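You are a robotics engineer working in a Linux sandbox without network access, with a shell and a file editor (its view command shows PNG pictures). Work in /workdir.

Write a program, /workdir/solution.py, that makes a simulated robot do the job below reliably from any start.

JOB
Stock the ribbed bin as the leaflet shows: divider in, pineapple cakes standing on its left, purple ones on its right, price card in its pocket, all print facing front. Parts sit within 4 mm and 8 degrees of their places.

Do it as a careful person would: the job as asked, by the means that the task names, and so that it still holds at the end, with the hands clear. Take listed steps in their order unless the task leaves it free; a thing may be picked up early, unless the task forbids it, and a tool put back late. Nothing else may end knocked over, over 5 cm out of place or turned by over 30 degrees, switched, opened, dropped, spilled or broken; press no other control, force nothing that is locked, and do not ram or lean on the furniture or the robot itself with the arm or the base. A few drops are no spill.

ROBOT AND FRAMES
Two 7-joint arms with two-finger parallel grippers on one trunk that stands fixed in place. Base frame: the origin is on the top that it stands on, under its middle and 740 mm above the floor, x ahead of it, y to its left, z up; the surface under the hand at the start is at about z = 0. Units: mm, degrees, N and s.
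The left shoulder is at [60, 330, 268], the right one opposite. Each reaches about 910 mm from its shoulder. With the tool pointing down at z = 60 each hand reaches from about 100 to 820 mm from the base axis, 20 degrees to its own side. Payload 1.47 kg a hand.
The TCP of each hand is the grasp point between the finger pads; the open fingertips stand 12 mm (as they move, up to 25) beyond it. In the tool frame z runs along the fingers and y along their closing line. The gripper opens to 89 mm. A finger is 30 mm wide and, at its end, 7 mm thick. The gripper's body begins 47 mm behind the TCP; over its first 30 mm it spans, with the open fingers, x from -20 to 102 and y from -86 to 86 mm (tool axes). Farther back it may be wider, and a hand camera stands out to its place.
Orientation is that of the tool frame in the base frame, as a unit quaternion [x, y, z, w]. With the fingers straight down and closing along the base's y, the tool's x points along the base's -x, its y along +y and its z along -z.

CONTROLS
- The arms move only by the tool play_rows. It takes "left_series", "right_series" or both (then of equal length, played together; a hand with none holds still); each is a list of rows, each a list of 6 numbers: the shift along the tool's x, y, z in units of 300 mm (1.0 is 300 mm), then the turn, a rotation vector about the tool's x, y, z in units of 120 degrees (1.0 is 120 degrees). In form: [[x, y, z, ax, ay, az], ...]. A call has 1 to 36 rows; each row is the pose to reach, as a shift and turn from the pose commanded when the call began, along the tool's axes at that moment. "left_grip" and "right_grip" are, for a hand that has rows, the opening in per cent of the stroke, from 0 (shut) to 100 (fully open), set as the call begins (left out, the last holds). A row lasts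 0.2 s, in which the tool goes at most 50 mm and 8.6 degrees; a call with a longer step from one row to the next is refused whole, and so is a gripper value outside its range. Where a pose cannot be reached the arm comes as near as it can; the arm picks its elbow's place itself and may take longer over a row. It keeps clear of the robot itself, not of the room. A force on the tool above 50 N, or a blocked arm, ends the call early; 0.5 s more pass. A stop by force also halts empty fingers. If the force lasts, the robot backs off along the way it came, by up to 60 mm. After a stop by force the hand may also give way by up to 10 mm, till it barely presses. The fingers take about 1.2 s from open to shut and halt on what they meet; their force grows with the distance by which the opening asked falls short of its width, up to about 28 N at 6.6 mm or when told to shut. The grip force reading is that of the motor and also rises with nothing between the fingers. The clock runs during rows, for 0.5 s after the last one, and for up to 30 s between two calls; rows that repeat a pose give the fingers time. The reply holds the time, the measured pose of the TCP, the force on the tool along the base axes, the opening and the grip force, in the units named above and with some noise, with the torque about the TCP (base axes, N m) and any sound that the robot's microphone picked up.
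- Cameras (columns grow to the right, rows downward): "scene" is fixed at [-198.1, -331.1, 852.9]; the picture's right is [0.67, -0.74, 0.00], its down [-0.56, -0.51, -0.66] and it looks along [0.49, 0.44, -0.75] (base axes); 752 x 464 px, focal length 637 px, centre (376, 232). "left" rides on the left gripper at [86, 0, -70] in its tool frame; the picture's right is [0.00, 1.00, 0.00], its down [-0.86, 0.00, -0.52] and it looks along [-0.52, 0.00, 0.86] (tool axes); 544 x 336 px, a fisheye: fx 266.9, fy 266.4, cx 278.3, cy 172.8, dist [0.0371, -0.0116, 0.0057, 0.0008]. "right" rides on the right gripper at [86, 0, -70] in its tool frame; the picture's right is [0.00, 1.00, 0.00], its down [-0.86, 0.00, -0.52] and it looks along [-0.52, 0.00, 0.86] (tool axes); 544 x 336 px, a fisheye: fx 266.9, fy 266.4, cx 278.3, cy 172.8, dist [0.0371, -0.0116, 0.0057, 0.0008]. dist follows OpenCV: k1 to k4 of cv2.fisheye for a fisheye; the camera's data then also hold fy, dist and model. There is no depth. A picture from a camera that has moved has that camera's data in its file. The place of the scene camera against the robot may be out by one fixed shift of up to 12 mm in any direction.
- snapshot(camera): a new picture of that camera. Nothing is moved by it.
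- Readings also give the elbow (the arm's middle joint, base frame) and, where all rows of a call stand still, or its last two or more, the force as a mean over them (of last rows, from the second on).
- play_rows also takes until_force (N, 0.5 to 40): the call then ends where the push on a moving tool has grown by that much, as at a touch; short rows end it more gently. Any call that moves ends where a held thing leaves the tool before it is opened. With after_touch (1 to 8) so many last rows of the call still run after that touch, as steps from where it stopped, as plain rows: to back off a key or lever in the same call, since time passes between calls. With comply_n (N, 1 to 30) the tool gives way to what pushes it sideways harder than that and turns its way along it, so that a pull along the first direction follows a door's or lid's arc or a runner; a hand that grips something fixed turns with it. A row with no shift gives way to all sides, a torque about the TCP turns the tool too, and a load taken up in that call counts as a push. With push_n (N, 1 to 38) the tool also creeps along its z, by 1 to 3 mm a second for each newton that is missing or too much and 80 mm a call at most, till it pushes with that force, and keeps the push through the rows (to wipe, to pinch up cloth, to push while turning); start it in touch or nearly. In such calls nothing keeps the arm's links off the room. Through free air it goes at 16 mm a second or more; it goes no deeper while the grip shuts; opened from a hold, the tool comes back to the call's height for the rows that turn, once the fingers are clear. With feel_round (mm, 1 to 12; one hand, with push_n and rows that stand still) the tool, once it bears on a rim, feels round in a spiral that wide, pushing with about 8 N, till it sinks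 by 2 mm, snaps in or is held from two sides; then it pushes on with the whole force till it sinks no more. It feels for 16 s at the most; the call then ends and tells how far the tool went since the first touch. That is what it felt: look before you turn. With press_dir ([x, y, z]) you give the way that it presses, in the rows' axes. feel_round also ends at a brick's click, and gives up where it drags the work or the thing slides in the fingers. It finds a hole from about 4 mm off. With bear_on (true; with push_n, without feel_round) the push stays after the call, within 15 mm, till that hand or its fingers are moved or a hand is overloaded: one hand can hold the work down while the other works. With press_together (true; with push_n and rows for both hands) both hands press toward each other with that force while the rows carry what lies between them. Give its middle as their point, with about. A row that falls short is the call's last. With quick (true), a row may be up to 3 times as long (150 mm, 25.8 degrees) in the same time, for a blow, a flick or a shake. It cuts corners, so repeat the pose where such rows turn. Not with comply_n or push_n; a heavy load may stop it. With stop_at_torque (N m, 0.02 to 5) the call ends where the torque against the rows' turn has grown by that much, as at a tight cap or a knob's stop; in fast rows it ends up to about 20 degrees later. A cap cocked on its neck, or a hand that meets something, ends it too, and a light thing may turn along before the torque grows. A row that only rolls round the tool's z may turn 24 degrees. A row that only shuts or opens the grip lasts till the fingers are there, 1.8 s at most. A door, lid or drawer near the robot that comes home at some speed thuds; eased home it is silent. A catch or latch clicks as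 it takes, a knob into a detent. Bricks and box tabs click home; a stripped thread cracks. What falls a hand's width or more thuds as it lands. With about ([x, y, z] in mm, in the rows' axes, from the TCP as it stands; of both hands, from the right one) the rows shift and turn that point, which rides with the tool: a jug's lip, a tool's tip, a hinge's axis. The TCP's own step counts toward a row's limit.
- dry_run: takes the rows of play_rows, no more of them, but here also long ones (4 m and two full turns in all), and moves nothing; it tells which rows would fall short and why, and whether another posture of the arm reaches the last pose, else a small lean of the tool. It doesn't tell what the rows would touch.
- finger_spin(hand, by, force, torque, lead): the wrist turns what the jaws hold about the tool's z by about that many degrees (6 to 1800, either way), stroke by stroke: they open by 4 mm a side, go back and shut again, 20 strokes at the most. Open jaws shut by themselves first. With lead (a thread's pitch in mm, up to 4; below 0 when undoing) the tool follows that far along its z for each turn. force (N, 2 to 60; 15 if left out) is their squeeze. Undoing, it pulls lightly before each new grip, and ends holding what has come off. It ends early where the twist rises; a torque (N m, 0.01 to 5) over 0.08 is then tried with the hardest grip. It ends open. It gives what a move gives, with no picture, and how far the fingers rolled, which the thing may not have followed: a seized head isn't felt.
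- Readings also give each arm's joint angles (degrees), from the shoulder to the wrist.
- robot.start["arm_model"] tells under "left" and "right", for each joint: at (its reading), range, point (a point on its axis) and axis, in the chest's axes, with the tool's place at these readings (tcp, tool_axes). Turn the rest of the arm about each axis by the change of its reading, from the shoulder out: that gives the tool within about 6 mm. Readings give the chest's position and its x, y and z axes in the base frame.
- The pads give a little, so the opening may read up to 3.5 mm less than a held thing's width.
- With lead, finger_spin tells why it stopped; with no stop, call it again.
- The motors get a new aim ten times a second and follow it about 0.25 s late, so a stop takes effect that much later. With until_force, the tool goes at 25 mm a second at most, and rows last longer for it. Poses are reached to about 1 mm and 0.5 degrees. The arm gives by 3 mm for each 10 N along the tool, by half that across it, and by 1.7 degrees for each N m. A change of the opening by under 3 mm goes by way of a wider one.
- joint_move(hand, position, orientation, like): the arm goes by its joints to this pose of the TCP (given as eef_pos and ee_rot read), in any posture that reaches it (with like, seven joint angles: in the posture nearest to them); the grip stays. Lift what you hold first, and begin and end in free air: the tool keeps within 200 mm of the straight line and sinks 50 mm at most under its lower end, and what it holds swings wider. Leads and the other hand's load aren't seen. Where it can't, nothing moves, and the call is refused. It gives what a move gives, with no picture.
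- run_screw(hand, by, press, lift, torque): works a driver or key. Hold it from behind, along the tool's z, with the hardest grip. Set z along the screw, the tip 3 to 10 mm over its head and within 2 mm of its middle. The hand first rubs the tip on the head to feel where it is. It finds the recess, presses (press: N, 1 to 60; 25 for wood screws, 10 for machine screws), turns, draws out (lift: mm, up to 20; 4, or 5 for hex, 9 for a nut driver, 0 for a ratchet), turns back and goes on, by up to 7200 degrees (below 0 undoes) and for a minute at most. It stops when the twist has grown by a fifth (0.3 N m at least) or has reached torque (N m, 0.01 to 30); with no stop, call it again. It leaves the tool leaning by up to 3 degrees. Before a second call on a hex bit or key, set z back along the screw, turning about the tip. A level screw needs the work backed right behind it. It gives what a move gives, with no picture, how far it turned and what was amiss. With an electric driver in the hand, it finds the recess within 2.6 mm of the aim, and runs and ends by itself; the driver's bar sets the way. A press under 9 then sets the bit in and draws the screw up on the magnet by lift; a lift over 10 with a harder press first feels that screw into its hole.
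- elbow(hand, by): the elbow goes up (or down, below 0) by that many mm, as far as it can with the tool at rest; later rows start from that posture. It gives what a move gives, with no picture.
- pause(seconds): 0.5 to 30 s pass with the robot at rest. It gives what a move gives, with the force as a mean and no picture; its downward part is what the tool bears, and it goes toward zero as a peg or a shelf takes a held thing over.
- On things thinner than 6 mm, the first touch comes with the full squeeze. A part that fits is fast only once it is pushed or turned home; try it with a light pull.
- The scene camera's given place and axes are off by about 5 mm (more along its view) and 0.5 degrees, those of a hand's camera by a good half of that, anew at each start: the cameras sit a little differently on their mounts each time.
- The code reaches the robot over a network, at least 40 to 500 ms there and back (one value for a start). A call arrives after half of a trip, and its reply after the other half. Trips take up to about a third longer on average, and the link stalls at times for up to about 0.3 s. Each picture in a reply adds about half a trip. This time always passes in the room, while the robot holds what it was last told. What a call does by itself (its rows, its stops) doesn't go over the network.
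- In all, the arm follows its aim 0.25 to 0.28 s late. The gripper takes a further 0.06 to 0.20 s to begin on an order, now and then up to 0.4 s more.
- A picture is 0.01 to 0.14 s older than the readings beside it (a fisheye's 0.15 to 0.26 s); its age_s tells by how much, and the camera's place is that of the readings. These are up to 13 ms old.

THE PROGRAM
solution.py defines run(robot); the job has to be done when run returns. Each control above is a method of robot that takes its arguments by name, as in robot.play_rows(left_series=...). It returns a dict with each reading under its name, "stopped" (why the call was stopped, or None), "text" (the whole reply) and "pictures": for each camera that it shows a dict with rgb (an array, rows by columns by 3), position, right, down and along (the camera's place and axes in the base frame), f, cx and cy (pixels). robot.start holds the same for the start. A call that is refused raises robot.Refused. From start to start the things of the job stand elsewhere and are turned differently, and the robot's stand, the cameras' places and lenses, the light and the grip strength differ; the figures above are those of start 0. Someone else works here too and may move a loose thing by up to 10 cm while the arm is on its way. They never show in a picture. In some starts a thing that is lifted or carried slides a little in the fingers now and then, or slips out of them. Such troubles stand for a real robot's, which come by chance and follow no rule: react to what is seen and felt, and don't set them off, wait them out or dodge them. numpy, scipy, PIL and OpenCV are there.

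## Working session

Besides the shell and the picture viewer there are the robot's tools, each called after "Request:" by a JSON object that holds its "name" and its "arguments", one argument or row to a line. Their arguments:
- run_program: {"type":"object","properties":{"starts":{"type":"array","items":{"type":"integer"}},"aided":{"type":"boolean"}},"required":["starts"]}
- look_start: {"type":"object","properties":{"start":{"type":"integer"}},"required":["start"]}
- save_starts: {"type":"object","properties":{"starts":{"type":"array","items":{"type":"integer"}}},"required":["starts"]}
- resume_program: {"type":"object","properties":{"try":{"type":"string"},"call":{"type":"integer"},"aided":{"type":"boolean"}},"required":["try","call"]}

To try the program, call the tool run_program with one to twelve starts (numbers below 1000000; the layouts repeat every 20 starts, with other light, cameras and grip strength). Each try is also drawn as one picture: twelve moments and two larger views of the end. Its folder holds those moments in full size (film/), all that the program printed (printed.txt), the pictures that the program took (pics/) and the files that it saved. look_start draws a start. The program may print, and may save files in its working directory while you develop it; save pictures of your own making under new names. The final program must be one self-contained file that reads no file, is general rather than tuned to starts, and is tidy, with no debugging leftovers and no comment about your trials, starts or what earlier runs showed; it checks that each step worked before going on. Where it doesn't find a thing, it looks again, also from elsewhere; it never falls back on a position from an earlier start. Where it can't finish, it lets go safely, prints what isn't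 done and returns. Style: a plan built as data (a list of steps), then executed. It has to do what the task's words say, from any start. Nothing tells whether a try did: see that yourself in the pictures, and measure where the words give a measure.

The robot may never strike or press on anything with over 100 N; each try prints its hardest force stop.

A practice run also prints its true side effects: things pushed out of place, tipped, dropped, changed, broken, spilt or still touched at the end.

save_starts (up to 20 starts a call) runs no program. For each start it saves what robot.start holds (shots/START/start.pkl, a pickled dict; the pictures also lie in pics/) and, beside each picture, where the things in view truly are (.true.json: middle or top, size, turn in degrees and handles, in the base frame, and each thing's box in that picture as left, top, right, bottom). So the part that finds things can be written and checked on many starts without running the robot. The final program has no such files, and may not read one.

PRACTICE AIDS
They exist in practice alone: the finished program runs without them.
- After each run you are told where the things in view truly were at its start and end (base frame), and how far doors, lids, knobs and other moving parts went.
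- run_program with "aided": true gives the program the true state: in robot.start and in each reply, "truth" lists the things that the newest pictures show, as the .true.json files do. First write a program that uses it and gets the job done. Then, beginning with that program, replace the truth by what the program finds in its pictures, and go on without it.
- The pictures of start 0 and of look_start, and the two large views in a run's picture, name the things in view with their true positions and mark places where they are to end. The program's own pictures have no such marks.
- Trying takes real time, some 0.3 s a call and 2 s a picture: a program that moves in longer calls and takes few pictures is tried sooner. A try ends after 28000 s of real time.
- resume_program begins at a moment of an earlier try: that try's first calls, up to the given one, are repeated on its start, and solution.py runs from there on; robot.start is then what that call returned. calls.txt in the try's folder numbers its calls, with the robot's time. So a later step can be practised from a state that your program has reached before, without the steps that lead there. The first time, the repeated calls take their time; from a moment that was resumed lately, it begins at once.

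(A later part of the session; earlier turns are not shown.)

View /workdir/v/m0.png

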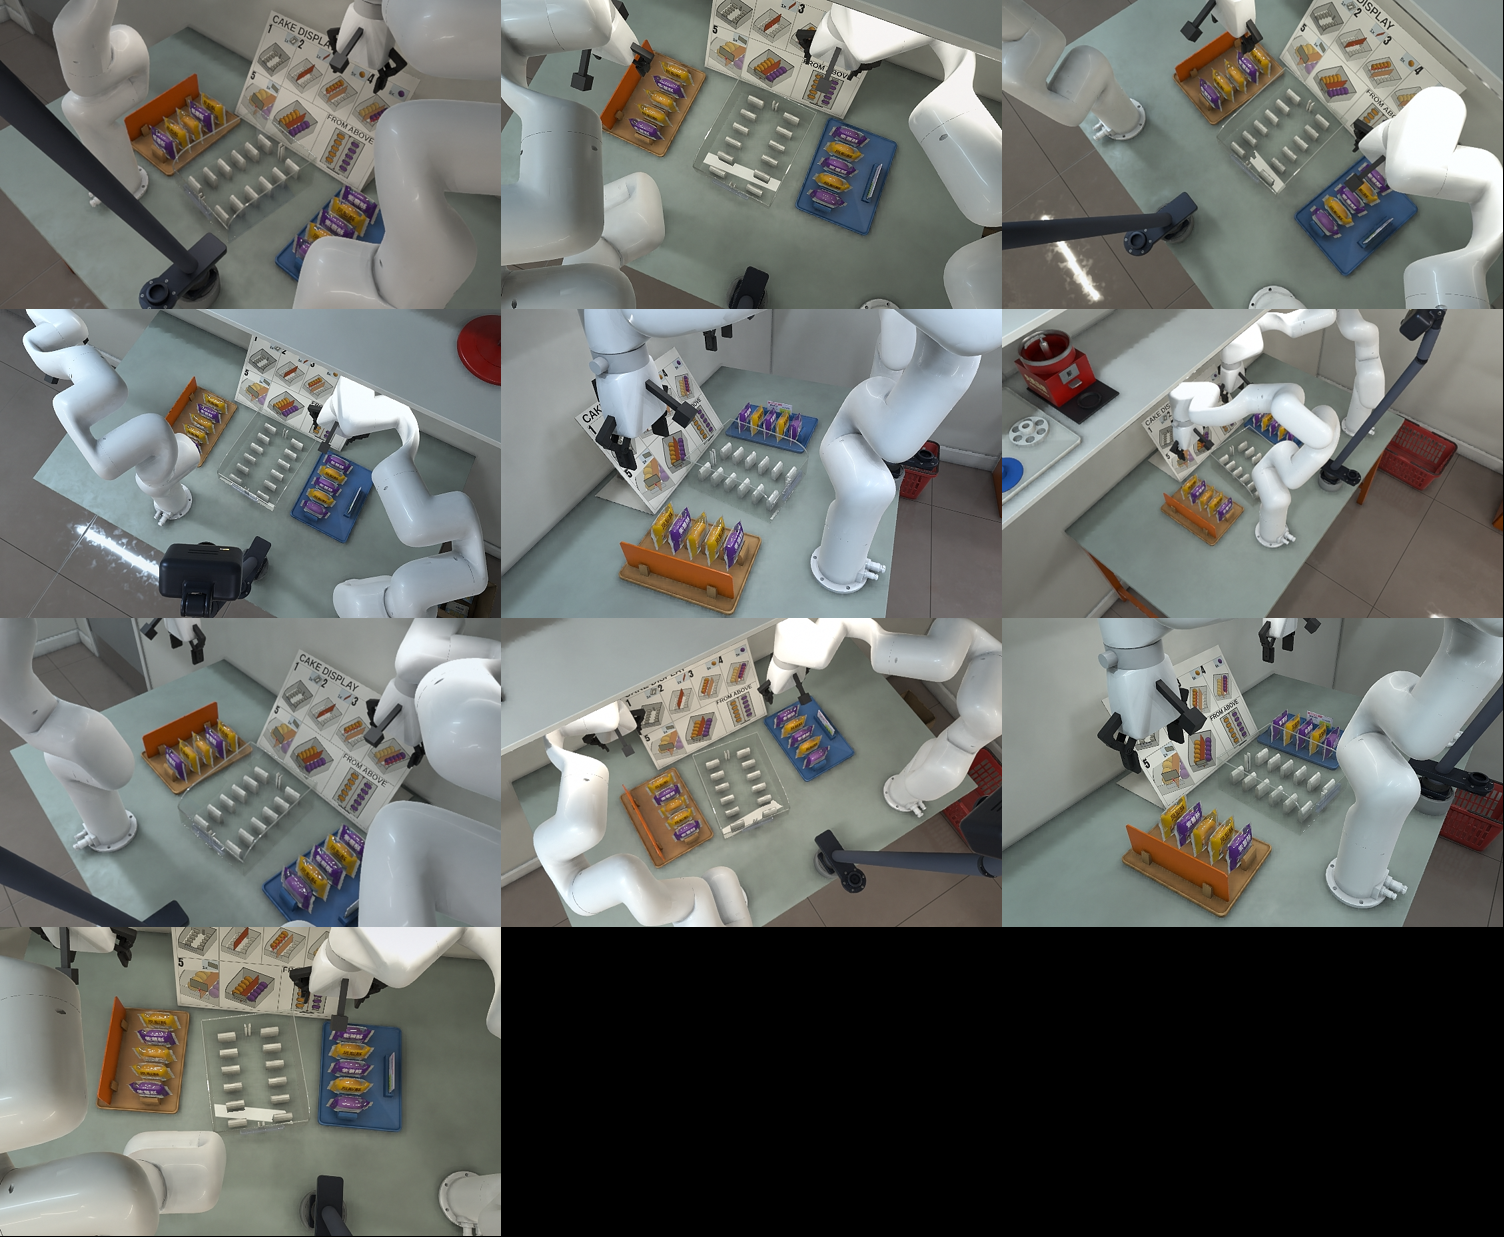

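View /workdir/v/m1.png

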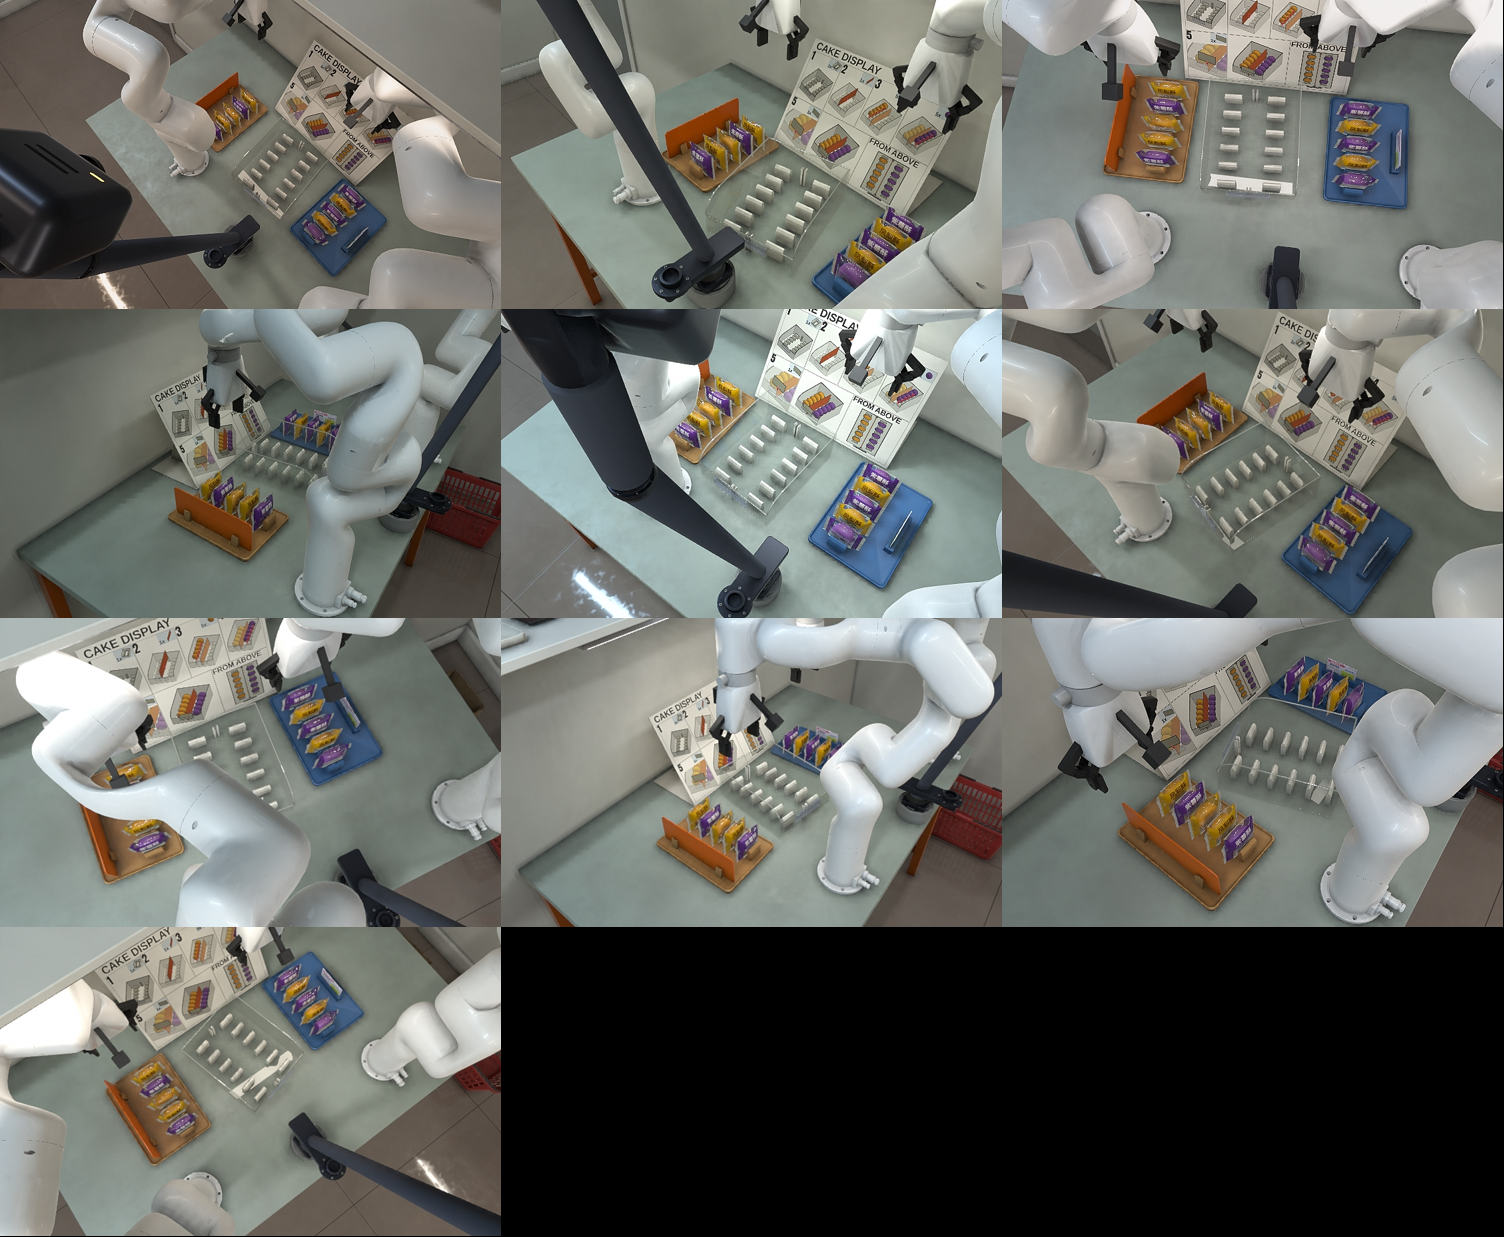

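Request:
{"name": "look_start", "arguments": {
  "start": 18
}}

```text
time: 0.0
left_eef_pos: [426.9, 493.4, 285.4]
left_ee_rot: [0.0, 1.0, 0.0, 0.0]
left_wrist_force: [0.4, 0.3, -0.3]
left_wrist_torque: [0.0, 0.02, -0.01]
left_finger_gap: 88.9
left_gripper_force: 0.1
left_joint angles: [-52.4, -16.5, 25.1, 122.7, 7.3, 72.4, 149.7]
left_elbow: [56.2, 286.6, 560.7]
right_eef_pos: [461.8, 33.9, 265.0]
right_ee_rot: [0.0, 1.0, 0.0, 0.0]
right_wrist_force: [-0.9, 0.4, 0.0]
right_wrist_torque: [-0.01, 0.0, 0.02]
right_finger_gap: 88.6
right_gripper_force: 0.1
right_joint angles: [35.0, 12.9, 8.1, 94.9, -1.9, 72.3, -136.5]
right_elbow: [153.4, -256.5, 545.4]
chest position: [0.0, 0.2, 268.0]
chest axes: [[1.0, 0.0004, 0.0], [-0.0004, 1.0, 0.0], [0.0, 0.0, 1.0]]
pictures: runs/002_start18/pics/000_scene.png, runs/002_start18/pics/000_right.png, runs/002_start18/pics/000_left.png
```

```bash
cd /workdir; python3 -c "
from PIL import Image
W=Image.new('RGB',(1632,1344))
for i,(s,c) in enumerate([(18,'left'),(18,'right'),(1,'left'),(1,'right'),(2,'left'),(2,'right'),(9,'left'),(9,'right'),(12,'left'),(12,'right'),(19,'left'),(13,'right')]):
    W.paste(Image.open(f'shots/{s}/pics/000_{c}.png'),((i%3)*544,(i//3)*336))
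W.save('v/a.png')
im=Image.open('shots/18/pics/000_scene.png'); im.crop((280,60,600,320)).resize((1280,1040),Image.LANCZOS).save('v/b.png')
"
```

```text
(no output)
```

View /workdir/v/a.png

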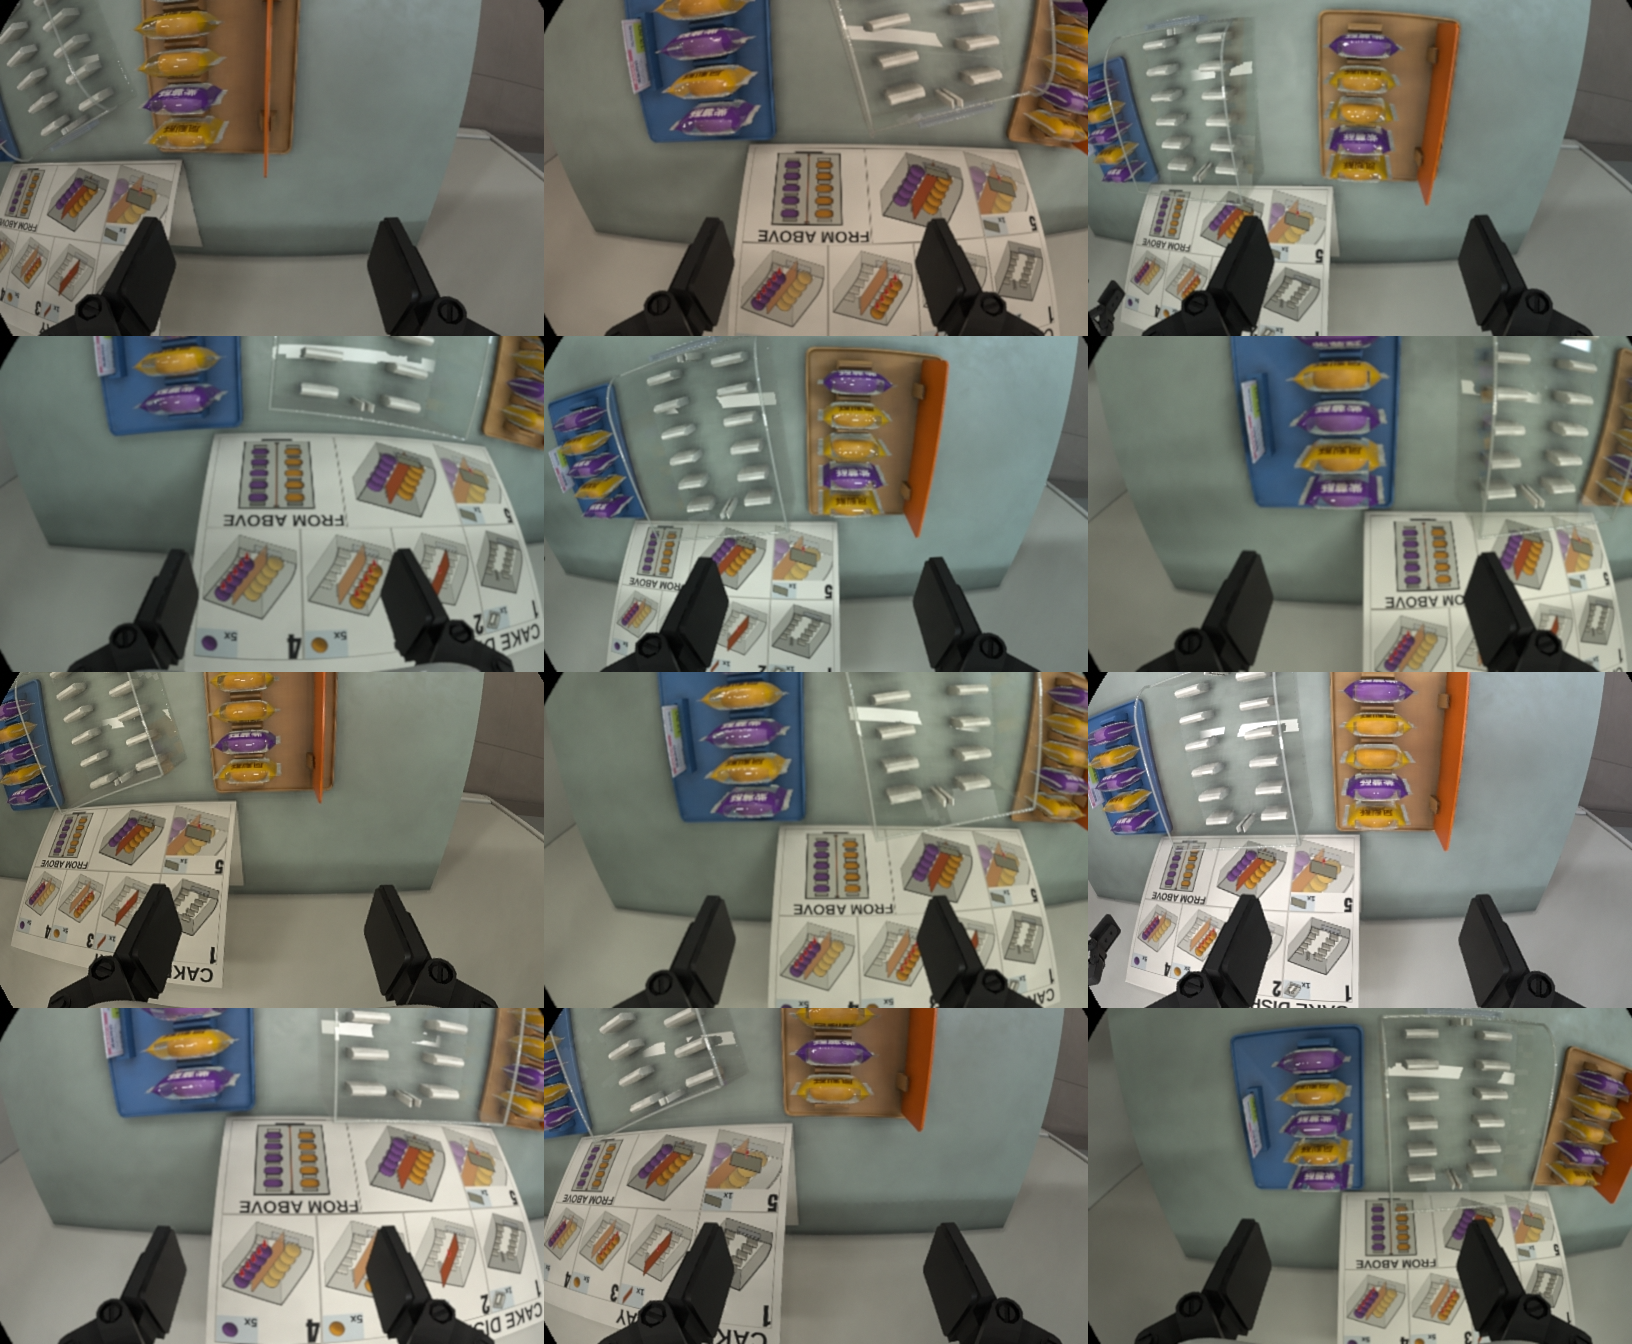

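View /workdir/v/b.png

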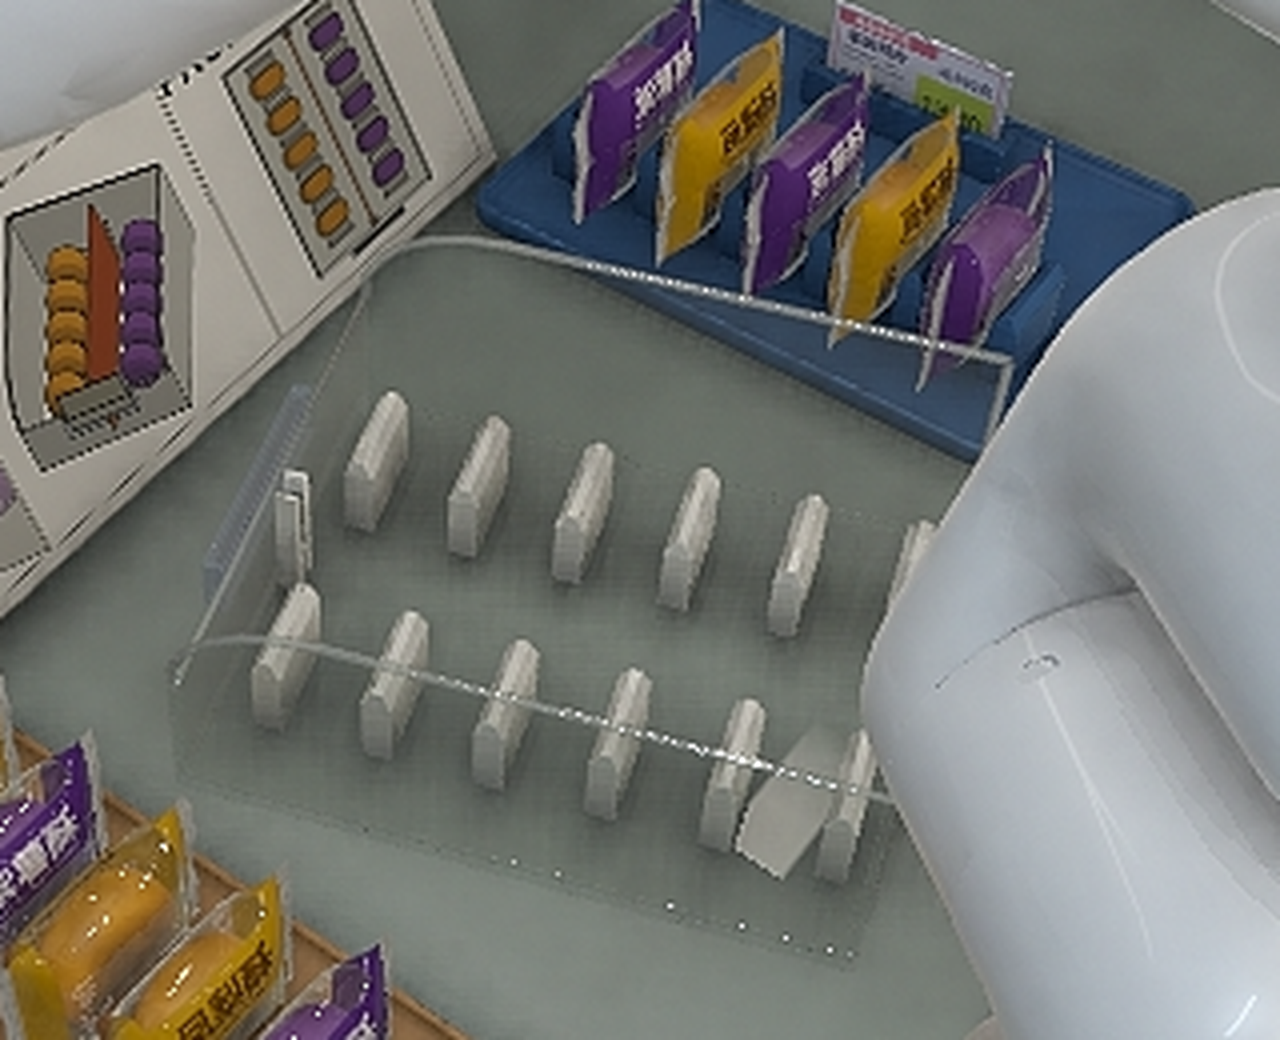

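View /workdir/runs/002_start18/pics/000_scene.png

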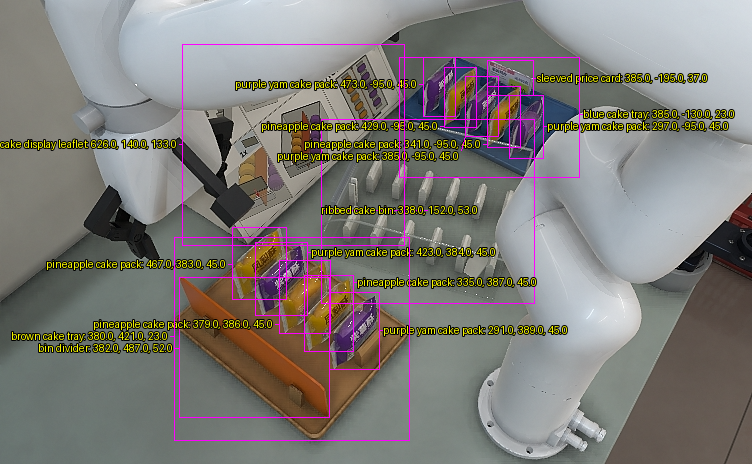

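```bash
cd /workdir; ls -R runs | head; python3 -c "
from PIL import Image
im=Image.open('shots/1/pics/000_right.png'); im.crop((180,80,544,336)).rotate(180).resize((1456,1024),Image.LANCZOS).save('v/b.png')
"
```

```text
runs:
002_start18

runs/002_start18:
pics

runs/002_start18/pics:
000_left.json
000_left.png
000_right.json
```

View /workdir/v/b.png

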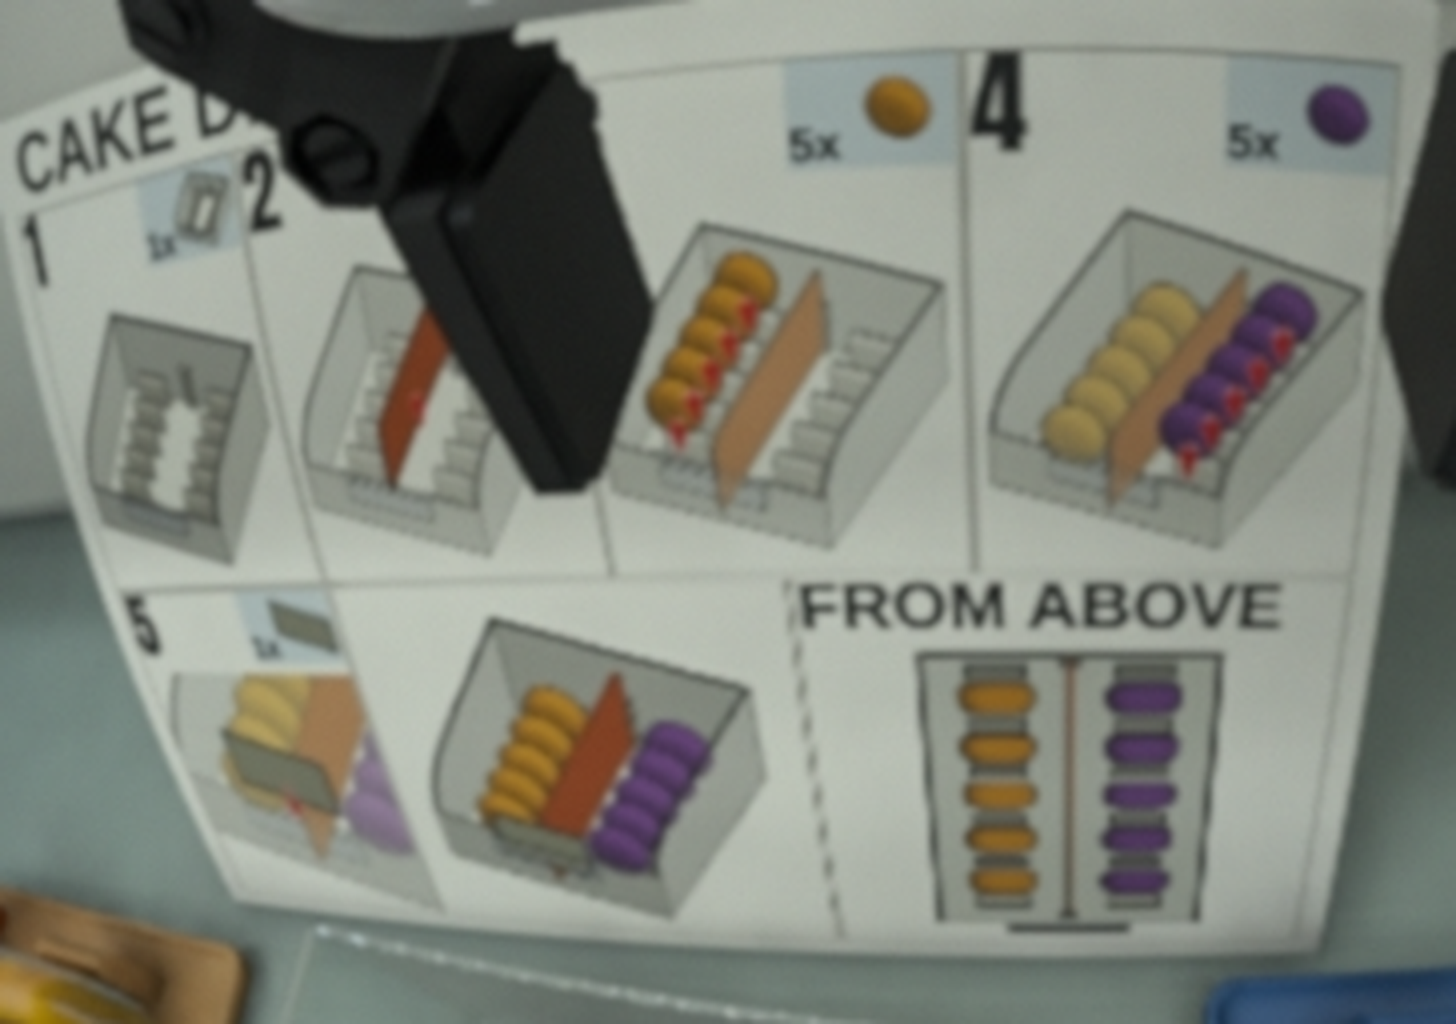

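```bash
cd /workdir; mkdir -p dev; cat > dev/base.py <<'EOF'
import numpy as np, cv2, pickle, time
from scipy.spatial.transform import Rotation as Rot

DOWN = np.diag([-1.0, 1.0, -1.0])
def rz(d): return Rot.from_euler('z', d, degrees=True).as_matrix()
def ry(d): return Rot.from_euler('y', d, degrees=True).as_matrix()
def rx(d): return Rot.from_euler('x', d, degrees=True).as_matrix()
def tool(yaw, pitch=0.0, roll=0.0):
    return rz(yaw) @ DOWN @ ry(pitch) @ rx(roll)

class Bot:
    def __init__(s, robot):
        s.r = robot; s.last = robot.start; s.log = []; s.n = 0
        s.cmd = {h: s.meas(h) for h in ('left', 'right')}
    def meas(s, h):
        return np.array(s.last[h + '_eef_pos'], float), Rot.from_quat(s.last[h + '_ee_rot']).as_matrix()
    def take(s, rep, tag=''):
        s.last = rep; s.n += 1
        s.log.append((tag, rep))
        return rep
    def move(s, h, p, R, grip=None, step=40.0, turn=8.0, hold=0, tag='', **kw):
        p0, R0 = s.cmd[h]; p = np.array(p, float)
        rv = Rot.from_matrix(R0.T @ R).as_rotvec(degrees=True)
        n = int(max(1, np.ceil(np.linalg.norm(p - p0) / step), np.ceil(np.linalg.norm(rv) / turn)))
        d = R0.T @ (p - p0)
        rows = [list(d * k / n / 300) + list(rv * k / n / 120) for k in range(1, n + 1)]
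        rows += [rows[-1]] * hold
        a = {h + '_series': [[float(x) for x in r] for r in rows]}
        if grip is not None: a[h + '_grip'] = float(grip)
        t = time.time()
        rep = s.take(s.r.play_rows(**a, **kw), tag)
        s.cmd[h] = (p, R) if not rep['stopped'] else s.meas(h)
        pm, Rm = s.meas(h)
        print(s.n, tag, h, 't', rep['time'], 'real %.1f' % (time.time() - t), 'err', np.round(pm - p, 1), np.round(Rot.from_matrix(Rm @ R.T).as_rotvec(degrees=True), 2), 'F', rep[h + '_wrist_force'], 'gap', rep[h + '_finger_gap'], rep[h + '_gripper_force'], 'J', rep[h + '_joint angles'], rep['stopped'], list(rep.get('pictures', {})))
        return rep
    def snap(s, cam, tag=''):
        t = time.time()
        rep = s.take(s.r.snapshot(camera=cam), tag)
        print(s.n, 'snap', cam, 't', rep.get('time'), 'real %.1f' % (time.time() - t), list(rep.get('pictures', {})))
        return rep
    def save(s):
        pickle.dump(s.log, open('log.pkl', 'wb'))
EOF
cat dev/base.py > solution.py; cat >> solution.py <<'EOF'

def run(robot):
    import os
    print(os.getcwd(), os.path.exists('/workdir/dev/base.py'), dir(robot))
    b = Bot(robot)
    try:
        r = b.move('right', [300, -200, 280], tool(0), hold=2); print(r['text']); print(r.keys())
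        r = b.snap('right'); print(r['text']); print(r.keys())
        b.move('left', [330, 450, 300], tool(0), hold=2)
        b.move('left', [260, 111, 260], tool(0), hold=2)
        b.snap('left')
        print(robot.dry_run(left_series=[[0,0,0.1,0,0,0]]))
    finally:
        b.save()
EOF
```

```text
(no output)
```

Request:
{"name": "run_program", "arguments": {
  "starts": [0],
  "aided": true
}}

```text
start 0: the program ran to its end; ended at 10 s after 6 calls; force stops 0; side effects: none; picture: runs/003_start0/film.png
truly, at the start (base frame, mm): ribbed cake bin middle [260.0, 111.0, 53.0], turned -99.0 degrees; bin divider middle [285.0, 426.0, 52.0], turned -90.0 degrees; sleeved price card middle [285.0, -245.0, 37.0], turned -180.0 degrees; purple yam cake pack middle [197.0, 325.0, 45.0], turned -90.0 degrees; pineapple cake pack middle [241.0, 325.0, 45.0], turned -90.0 degrees; pineapple cake pack middle [285.0, 325.0, 45.0], turned 90.0 degrees; purple yam cake pack middle [329.0, 325.0, 45.0], turned -90.0 degrees; pineapple cake pack middle [373.0, 325.0, 45.0], turned -90.0 degrees; purple yam cake pack middle [197.0, -145.0, 45.0], turned 90.0 degrees; pineapple cake pack middle [241.0, -145.0, 45.0], turned -90.0 degrees; purple yam cake pack middle [285.0, -145.0, 45.0], turned -90.0 degrees; pineapple cake pack middle [329.0, -145.0, 45.0], turned -90.0 degrees; purple yam cake pack middle [373.0, -145.0, 45.0], turned -90.0 degrees; cake display leaflet middle [526.0, 90.0, 133.0], turned -90.0 degrees; blue cake tray middle [285.0, -180.0, 23.0], turned -90.0 degrees
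truly, at the end (base frame, mm): ribbed cake bin middle [260.0, 111.0, 53.0], turned -99.0 degrees; bin divider middle [285.0, 426.0, 52.0], turned -90.0 degrees; sleeved price card middle [285.0, -245.0, 37.0], turned -180.0 degrees; purple yam cake pack middle [197.0, 325.0, 45.0], turned -90.0 degrees; pineapple cake pack middle [241.0, 325.0, 45.0], turned -90.0 degrees; pineapple cake pack middle [285.0, 325.0, 45.0], turned 90.0 degrees; purple yam cake pack middle [329.0, 325.0, 45.0], turned -90.0 degrees; pineapple cake pack middle [373.0, 325.0, 45.0], turned -90.0 degrees; purple yam cake pack middle [197.0, -145.0, 45.0], turned 90.0 degrees; pineapple cake pack middle [241.0, -145.0, 45.0], turned -90.0 degrees; purple yam cake pack middle [285.0, -145.0, 45.0], turned -90.0 degrees; pineapple cake pack middle [329.0, -145.0, 45.0], turned -90.0 degrees; purple yam cake pack middle [373.0, -145.0, 45.0], turned -90.0 degrees; blue cake tray middle [285.0, -180.0, 23.0], turned -90.0 degrees; cake display leaflet middle [526.0, 90.0, 133.0], turned -90.0 degrees; brown cake tray middle [285.0, 360.0, 23.0], turned -90.0 degrees
, 105.8, 174.1] None []
5 snap left t None real 1.9 ['left']
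{'stopped': None, 'text': 'every row is in reach', 'every row is in reach': '', 'truth': [{'name': 'ribbed cake bin', 'centre': [260.0, 111.0, 53.0], 'size': [220.0, 271.0, 105.0], 'yaw': -99.0, 'tilt': 0, 'foot_top_z': [0.0, 105.0]}, {'name': 'bin divider', 'centre': [285.0, 426.0, 52.0], 'size': [3.0, 252.0, 88.0], 'yaw': -90.0, 'tilt': 0, 'foot_top_z': [8.0, 96.0]}, {'name': 'sleeved price card', 'centre': [285.0, -245.0, 37.0], 'size': [90.0, 2.0, 54.0], 'yaw': -180.0, 'tilt': 2, 'foot_top_z': [10.0, 64.0]}, {'name': 'purple yam cake pack', 'centre': [197.0, 325.0, 45.0], 'size': [96.0, 74.0, 30.0], 'yaw': -90.0, 'tilt': 90, 'foot_top_z': [8.0, 82.0]}, {'name': 'pineapple cake pack', 'centre': [241.0, 325.0, 45.0], 'size': [96.0, 74.0, 30.0], 'yaw': -90.0, 'tilt': 90, 'foot_top_z': [8.0, 82.0]}, {'name': 'pineapple cake pack', 'centre': [285.0, 325.0, 45.0], 'size': [96.0, 74.0, 30.0], 'yaw': 90.0, 'tilt': 90, 'foot_top_z': [8.0, 82.0]}, {'name': 'purple yam cake pack', 'centre': [329.0, 325.0, 45.0], 'size': [96.0, 74.0, 30.0], 'yaw': -90.0, 'tilt': 90, 'foot_top_z': [8.0, 82.0]}, {'name': 'pineapple cake pack', 'centre': [373.0, 325.0, 45.0], 'size': [96.0, 74.0, 30.0], 'yaw': -90.0, 'tilt': 90, 'foot_top_z': [8.0, 82.0]}, {'name': 'purple yam cake pack', 'centre': [197.0, -145.0, 45.0], 'size': [96.0, 74.0, 30.0], 'yaw': 90.0, 'tilt': 90, 'foot_top_z': [8.0, 82.0]}, {'name': 'pineapple cake pack', 'centre': [241.0, -145.0, 45.0], 'size': [96.0, 74.0, 30.0], 'yaw': -90.0, 'tilt': 90, 'foot_top_z': [8.0, 82.0]}, {'name': 'purple yam cake pack', 'centre': [285.0, -145.0, 45.0], 'size': [96.0, 74.0, 30.0], 'yaw': -90.0, 'tilt': 90, 'foot_top_z': [8.0, 82.0]}, {'name': 'pineapple cake pack', 'centre': [329.0, -145.0, 45.0], 'size': [96.0, 74.0, 30.0], 'yaw': -90.0, 'tilt':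 90, 'foot_top_z': [8.0, 82.0]}, {'name': 'purple yam cake pack', 'centre': [373.0, -145.0, 45.0], 'size': [96.0, 74.0, 30.0], 'yaw': -90.0, 'tilt': 90, 'foot_top_z': [8.0, 82.0]}, {'name': 'blue cake tray', 'centre': [285.0, -180.0, 23.0], 'size': [200.0, 270.0, 46.0], 'yaw': -90.0, 'tilt': 0, 'foot_top_z': [0.0, 46.0]}, {'name': 'cake display leaflet', 'centre': [526.0, 90.0, 133.0], 'size': [420.0, 193.0, 265.0], 'yaw': -90.0, 'tilt': 0, 'foot_top_z': [0.0, 265.0]}, {'name': 'brown cake tray', 'centre': [285.0, 360.0, 23.0], 'size': [200.0, 270.0, 46.0], 'yaw': -90.0, 'tilt': 0, 'foot_top_z': [0.0, 46.0]}], 'pictures': {}}
```

```bash
cd /workdir; ls -R runs/003_start0 | head -40; cut -c1-600 runs/003_start0/printed.txt | head -60; cat runs/003_start0/calls.txt | cut -c1-300
```

```text
runs/003_start0:
calls.txt
film
film.png
log.pkl
pics
printed.txt
solution.py

runs/003_start0/film:
00_0s.png
01_0s.png
02_0s.png
03_6s.png
04_6s.png
05_6s.png
06_6s.png
07_6s.png
08_6s.png
09_10s.png
10_10s.png
11_10s.png

runs/003_start0/pics:
000_left.json
000_left.png
000_right.json
000_right.png
000_scene.json
000_scene.png
002_right.json
002_right.png
006_left.json
006_left.png
/workdir/runs/003_start0 True ['Refused', '__class__', '__delattr__', '__dict__', '__dir__', '__doc__', '__eq__', '__firstlineno__', '__format__', '__ge__', '__getattr__', '__getattribute__', '__getstate__', '__gt__', '__hash__', '__init__', '__init_subclass__', '__le__', '__lt__', '__module__', '__ne__', '__new__', '__reduce__', '__reduce_ex__', '__repr__', '__setattr__', '__sizeof__', '__static_attributes__', '__str__', '__subclasshook__', '__weakref__', '_answer', '_n', 'start']
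1  right t 2.3 real 2.2 err [ 1.8 -1.2 -2.2] [0. 0. 0.] F [0.0, -0.6, -0.4] gap 88.8 0.1 J [25.6, -41.1, 1.9, 143.7, 1.3, 77.5, -153.3] None []
time: 2.3
left_eef_pos: [248.3, 683.3, 319.1]
left_ee_rot: [0.0, 1.0, 0.0, 0.0]
left_wrist_force: [0.6, -0.5, 0.2]
left_mean force: [-0.1, 0.27, 0.05]
left_wrist_torque: [0.0, 0.02, 0.03]
left_finger_gap: 88.9
left_gripper_force: 0.1
left_joint angles: [-91.6, -17.2, 25.5, 117.7, 7.5, 78.0, 111.3]
left_elbow: [83.4, 290.0, 562.2]
right_eef_pos: [301.8, -201.2, 277.8]
right_ee_rot: [0.0, 1.0, 0.0, 0.0]
right_wrist_force: [0.0, -0.6, -0.4]
right_mean force: [-0.65, -0.2, -0.47]
right_wrist_torque: [-0.01, -0.01, -0.02]
right_finger_gap: 88.8
right_gripper_force: 0.1
right_joint angles: [25.6, -41.1, 1.9, 143.7, 1.3, 77.5, -153.3]
right_elbow: [-77.8, -396.7, 524.5]
right joints allow a turn about the tool's z of: [290.0, -110.0]
chest position: [-0.1, -0.0, 267.7]
chest axes: [[1.0, 0.0, 0.0], [0.0, 1.0, 0.0], [0.0, 0.0, 1.0]]
dict_keys(['stopped', 'text', 'time', 'left_eef_pos', 'left_ee_rot', 'left_wrist_force', 'left_mean force', 'left_wrist_torque', 'left_finger_gap', 'left_gripper_force', 'left_joint angles', 'left_elbow', 'right_eef_pos', 'right_ee_rot', 'right_wrist_force', 'right_mean force', 'right_wrist_torque', 'right_finger_gap', 'right_gripper_force', 'right_joint angles', 'right_elbow', "right joints allow a turn about the tool's z of", 'chest position', 'chest axes', 'truth', 'pictures'])
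2 snap right t None real 2.3 ['right']
taken
dict_keys(['stopped', 'text', 'taken', 'truth', 'pictures'])
3  left t 5.6 real 2.5 err [1.3 0.3 2.3] [0. 0. 0.] F [0.2, -0.3, -0.3] gap 88.9 0.0 J [-75.5, -47.5, 35.3, 135.1, 25.2, 86.9, 128.6] None []
4  left t 8.7 real 3.1 err [-0.8  0.6  1.5] [0. 0. 0.] F [0.4, -0.2, 0.7] gap 88.9 0.0 J [-37.5, -77.2, 48.5, 137.7, 49.3, 105.8, 174.1] None []
5 snap left t None real 1.9 ['left']
{'stopped': None, 'text': 'every row is in reach', 'every row is in reach': '', 'truth': [{'name': 'ribbed cake bin', 'centre': [260.0, 111.0, 53.0], 'size': [220.0, 271.0, 105.0], 'yaw': -99.0, 'tilt': 0, 'foot_top_z': [0.0, 105.0]}, {'name': 'bin divider', 'centre': [285.0, 426.0, 52.0], 'size': [3.0, 252.0, 88.0], 'yaw': -90.0, 'tilt': 0, 'foot_top_z': [8.0, 96.0]}, {'name': 'sleeved price card', 'centre': [285.0, -245.0, 37.0], 'size': [90.0, 2.0, 54.0], 'yaw': -180.0, 'tilt': 2, 'foot_top_z': [10.0, 64.0]}, {'name': 'purple yam cake pack', 'centre': [197.0, 325.0, 45.0], 'size': [96.0, 74
1 2.3 s play_rows
2 2.7 s snapshot
3 5.6 s play_rows
4 8.7 s play_rows
5 9.0 s snapshot
6 9.6 s dry_run
```

```bash
cd /workdir; cat runs/003_start0/pics/006_left.json; cat > dev/mont.py <<'EOF'
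import sys
from PIL import Image, ImageDraw
out=sys.argv[1]; cols=int(sys.argv[2]); sc=float(sys.argv[3]); fs=sys.argv[4:]
ims=[Image.open(f).convert('RGB') for f in fs]
w=int(max(i.width for i in ims)*sc); h=int(max(i.height for i in ims)*sc)
W=Image.new('RGB',(w*cols,h*((len(ims)+cols-1)//cols)))
for k,(i,f) in enumerate(zip(ims,fs)):
    j=i.resize((int(i.width*sc),int(i.height*sc)),Image.LANCZOS)
    ImageDraw.Draw(j).text((3,3),f.split('/')[-1],fill=(255,0,0))
    W.paste(j,((k%cols)*w,(k//cols)*h))
W.save(out)
EOF
python3 dev/mont.py v/a.png 1 2 runs/003_start0/pics/002_right.png runs/003_start0/pics/006_left.png
```

```text
{"position": [172.8, 111.8, 330.9], "right": [-0.0009, 1.0, -0.0003], "down": [0.8559, 0.0009, 0.5172], "along": [0.5172, 0.0002, -0.8559], "f": 266.9, "cx": 278.3, "cy": 172.8, "fy": 266.4, "dist": [0.0371, -0.0116, 0.0057, 0.0008], "model": "fisheye", "age_s": 0.178}
```

View /workdir/v/a.png

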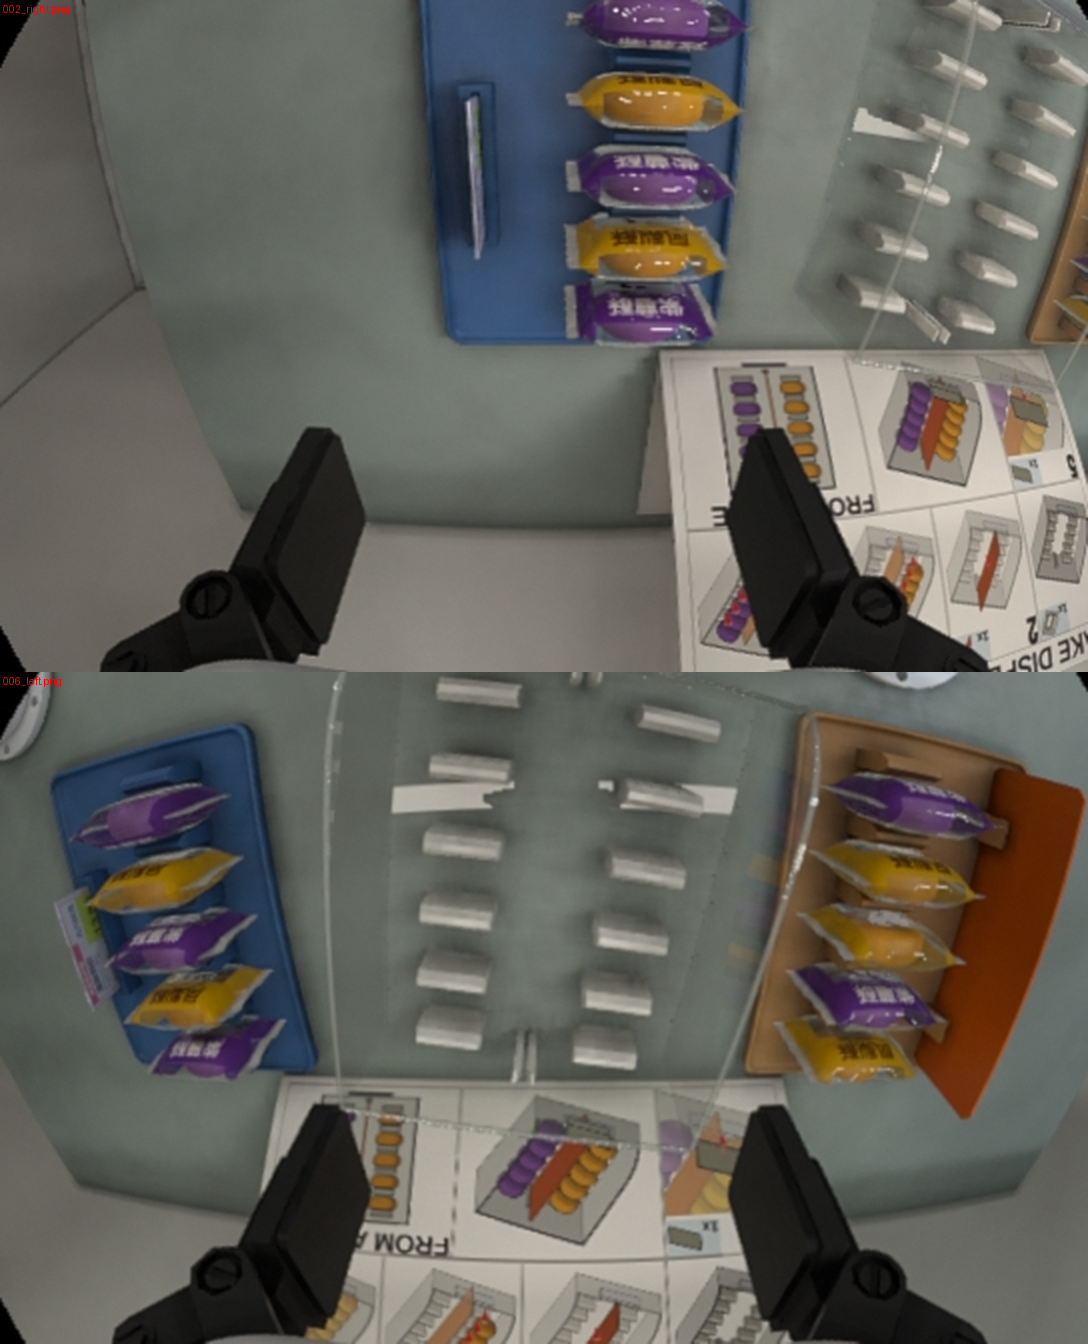

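```bash
cd /workdir; cat > dev/base.py <<'EOF'
import numpy as np, cv2, pickle, time
from scipy.spatial.transform import Rotation as Rot

DOWN = np.diag([-1.0, 1.0, -1.0])
def rz(d): return Rot.from_euler('z', d, degrees=True).as_matrix()
def ry(d): return Rot.from_euler('y', d, degrees=True).as_matrix()
def rx(d): return Rot.from_euler('x', d, degrees=True).as_matrix()
def tool(yaw, pitch=0.0, roll=0.0):
    return rz(yaw) @ DOWN @ ry(pitch) @ rx(roll)

class Bot:
    def __init__(s, robot):
        s.r = robot; s.last = robot.start; s.log = []; s.n = 0
        s.cmd = {h: s.meas(h) for h in ('left', 'right')}
        s.ang = {h: np.zeros(3) for h in ('left', 'right')}
    def meas(s, h):
        return np.array(s.last[h + '_eef_pos'], float), Rot.from_quat(s.last[h + '_ee_rot']).as_matrix()
    def take(s, rep, tag=''):
        if 'time' in rep: s.last = rep
        s.n += 1
        s.log.append((tag, rep, s.last))
        return rep
    def move(s, h, p, ang, grip=None, step=40.0, turn=8.0, hold=0, tag='', **kw):
        p0, R0 = s.cmd[h]; p = np.array(p, float)
        a0 = s.ang[h]; a1 = np.zeros(3); a1[:len(np.atleast_1d(ang))] = ang
        n = int(max(1, np.ceil(np.linalg.norm(p - p0) / step), np.ceil(np.linalg.norm(a1 - a0) / turn)))
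        if n + hold > 36 or abs(a1[0] - a0[0]) > 170:
            s.move(h, (p + p0) / 2, (a0 + a1) / 2, grip, step, turn)
            return s.move(h, p, a1, grip, step, turn, hold, tag, **kw)
        rows = []
        for k in range(1, n + 1):
            R = tool(*(a0 + (a1 - a0) * k / n))
            rows.append(list(R0.T @ (p - p0) * k / n / 300) + list(Rot.from_matrix(R0.T @ R).as_rotvec(degrees=True) / 120))
        rows += [rows[-1]] * hold
        a = {h + '_series': [[float(x) for x in r] for r in rows]}
        if grip is not None: a[h + '_grip'] = float(grip)
        t = time.time()
        rep = s.take(s.r.play_rows(**a, **kw), tag)
        s.cmd[h] = (p, R) if not rep['stopped'] else s.meas(h)
        s.ang[h] = a1
        pm, Rm = s.meas(h)
        print(s.n, tag, h, 't', rep['time'], 'real %.1f' % (time.time() - t), 'p', pm, 'err', np.round(pm - p, 1), np.round(Rot.from_matrix(Rm @ R.T).as_rotvec(degrees=True), 2), 'F', rep.get(h + '_mean force', rep[h + '_wrist_force']), 'gap', rep[h + '_finger_gap'], rep[h + '_gripper_force'], 'J', rep[h + '_joint angles'], rep['stopped'] or '')
        extra = [l for l in rep['text'].split('\n') if not l.startswith(('left', 'right', 'time', 'chest'))]
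        if extra: print('   ', extra)
        return rep
    def snap(s, cam, tag=''):
        t = time.time()
        rep = s.take(s.r.snapshot(camera=cam), tag)
        print(s.n, 'snap', cam, 'real %.1f' % (time.time() - t))
        return rep
    def save(s):
        pickle.dump(s.log, open('log.pkl', 'wb'))
EOF
cat dev/base.py > solution.py; cat >> solution.py <<'EOF'

def run(robot):
    b = Bot(robot)
    def at(h, p, ang):
        b.move(h, p, ang, hold=2); b.snap(h)
    C = np.array([260, 111, 0.]); B = rz(-9)
    def bp(x, y, z): return C + B @ [x, y, z]
    try:
        b.move('right', [300, -330, 300], -90)
        b.move('left', [300, 450, 300], -90)
        at('left', [285, 325, 180], -90)
        at('left', [285, 325, 120], -90)
        at('left', [285, 380, 140], [-90, 20])
        b.move('left', [285, 330, 200], -90)
        at('left', bp(0, 0, 260), -99)
        at('left', bp(0, 0, 150), -99)
        at('left', bp(-110, 0, 130), -99)
        at('left', bp(100, 0, 130), -99)
        at('left', bp(0, 0, 260), -189)
        at('left', bp(-60, 0, 140), -189)
        at('left', bp(-110, 0, 100), [-189, 20])
        at('left', bp(0, 0, 260), -279)
        at('left', bp(-120, 0, 130), -279)
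        at('left', [285, 380, 180], -270)
        at('left', [285, 400, 200], -180)
        at('left', [200, 426, 130], -180)
        b.move('left', [300, 500, 300], -90)
        at('right', [285, -245, 140], -90)
        at('right', [285, -245, 110], [-90, -20])
        at('right', [285, -245, 130], -180)
        at('right', [285, -145, 150], -180)
        at('right', [250, -145, 150], 0)
        at('right', [200, -145, 130], [0, -20])
        b.move('right', [200, -100, 220], -9)
        at('right', bp(0, 0, 260), -9)
        at('right', bp(-100, 0, 150), -9)
        at('right', bp(-120, 0, 110), -9)
        at('right', bp(-60, 0, 160), -9)
        at('right', bp(70, 0, 140), -9)
    finally:
        b.save()
EOF
```

```text
(no output)
```

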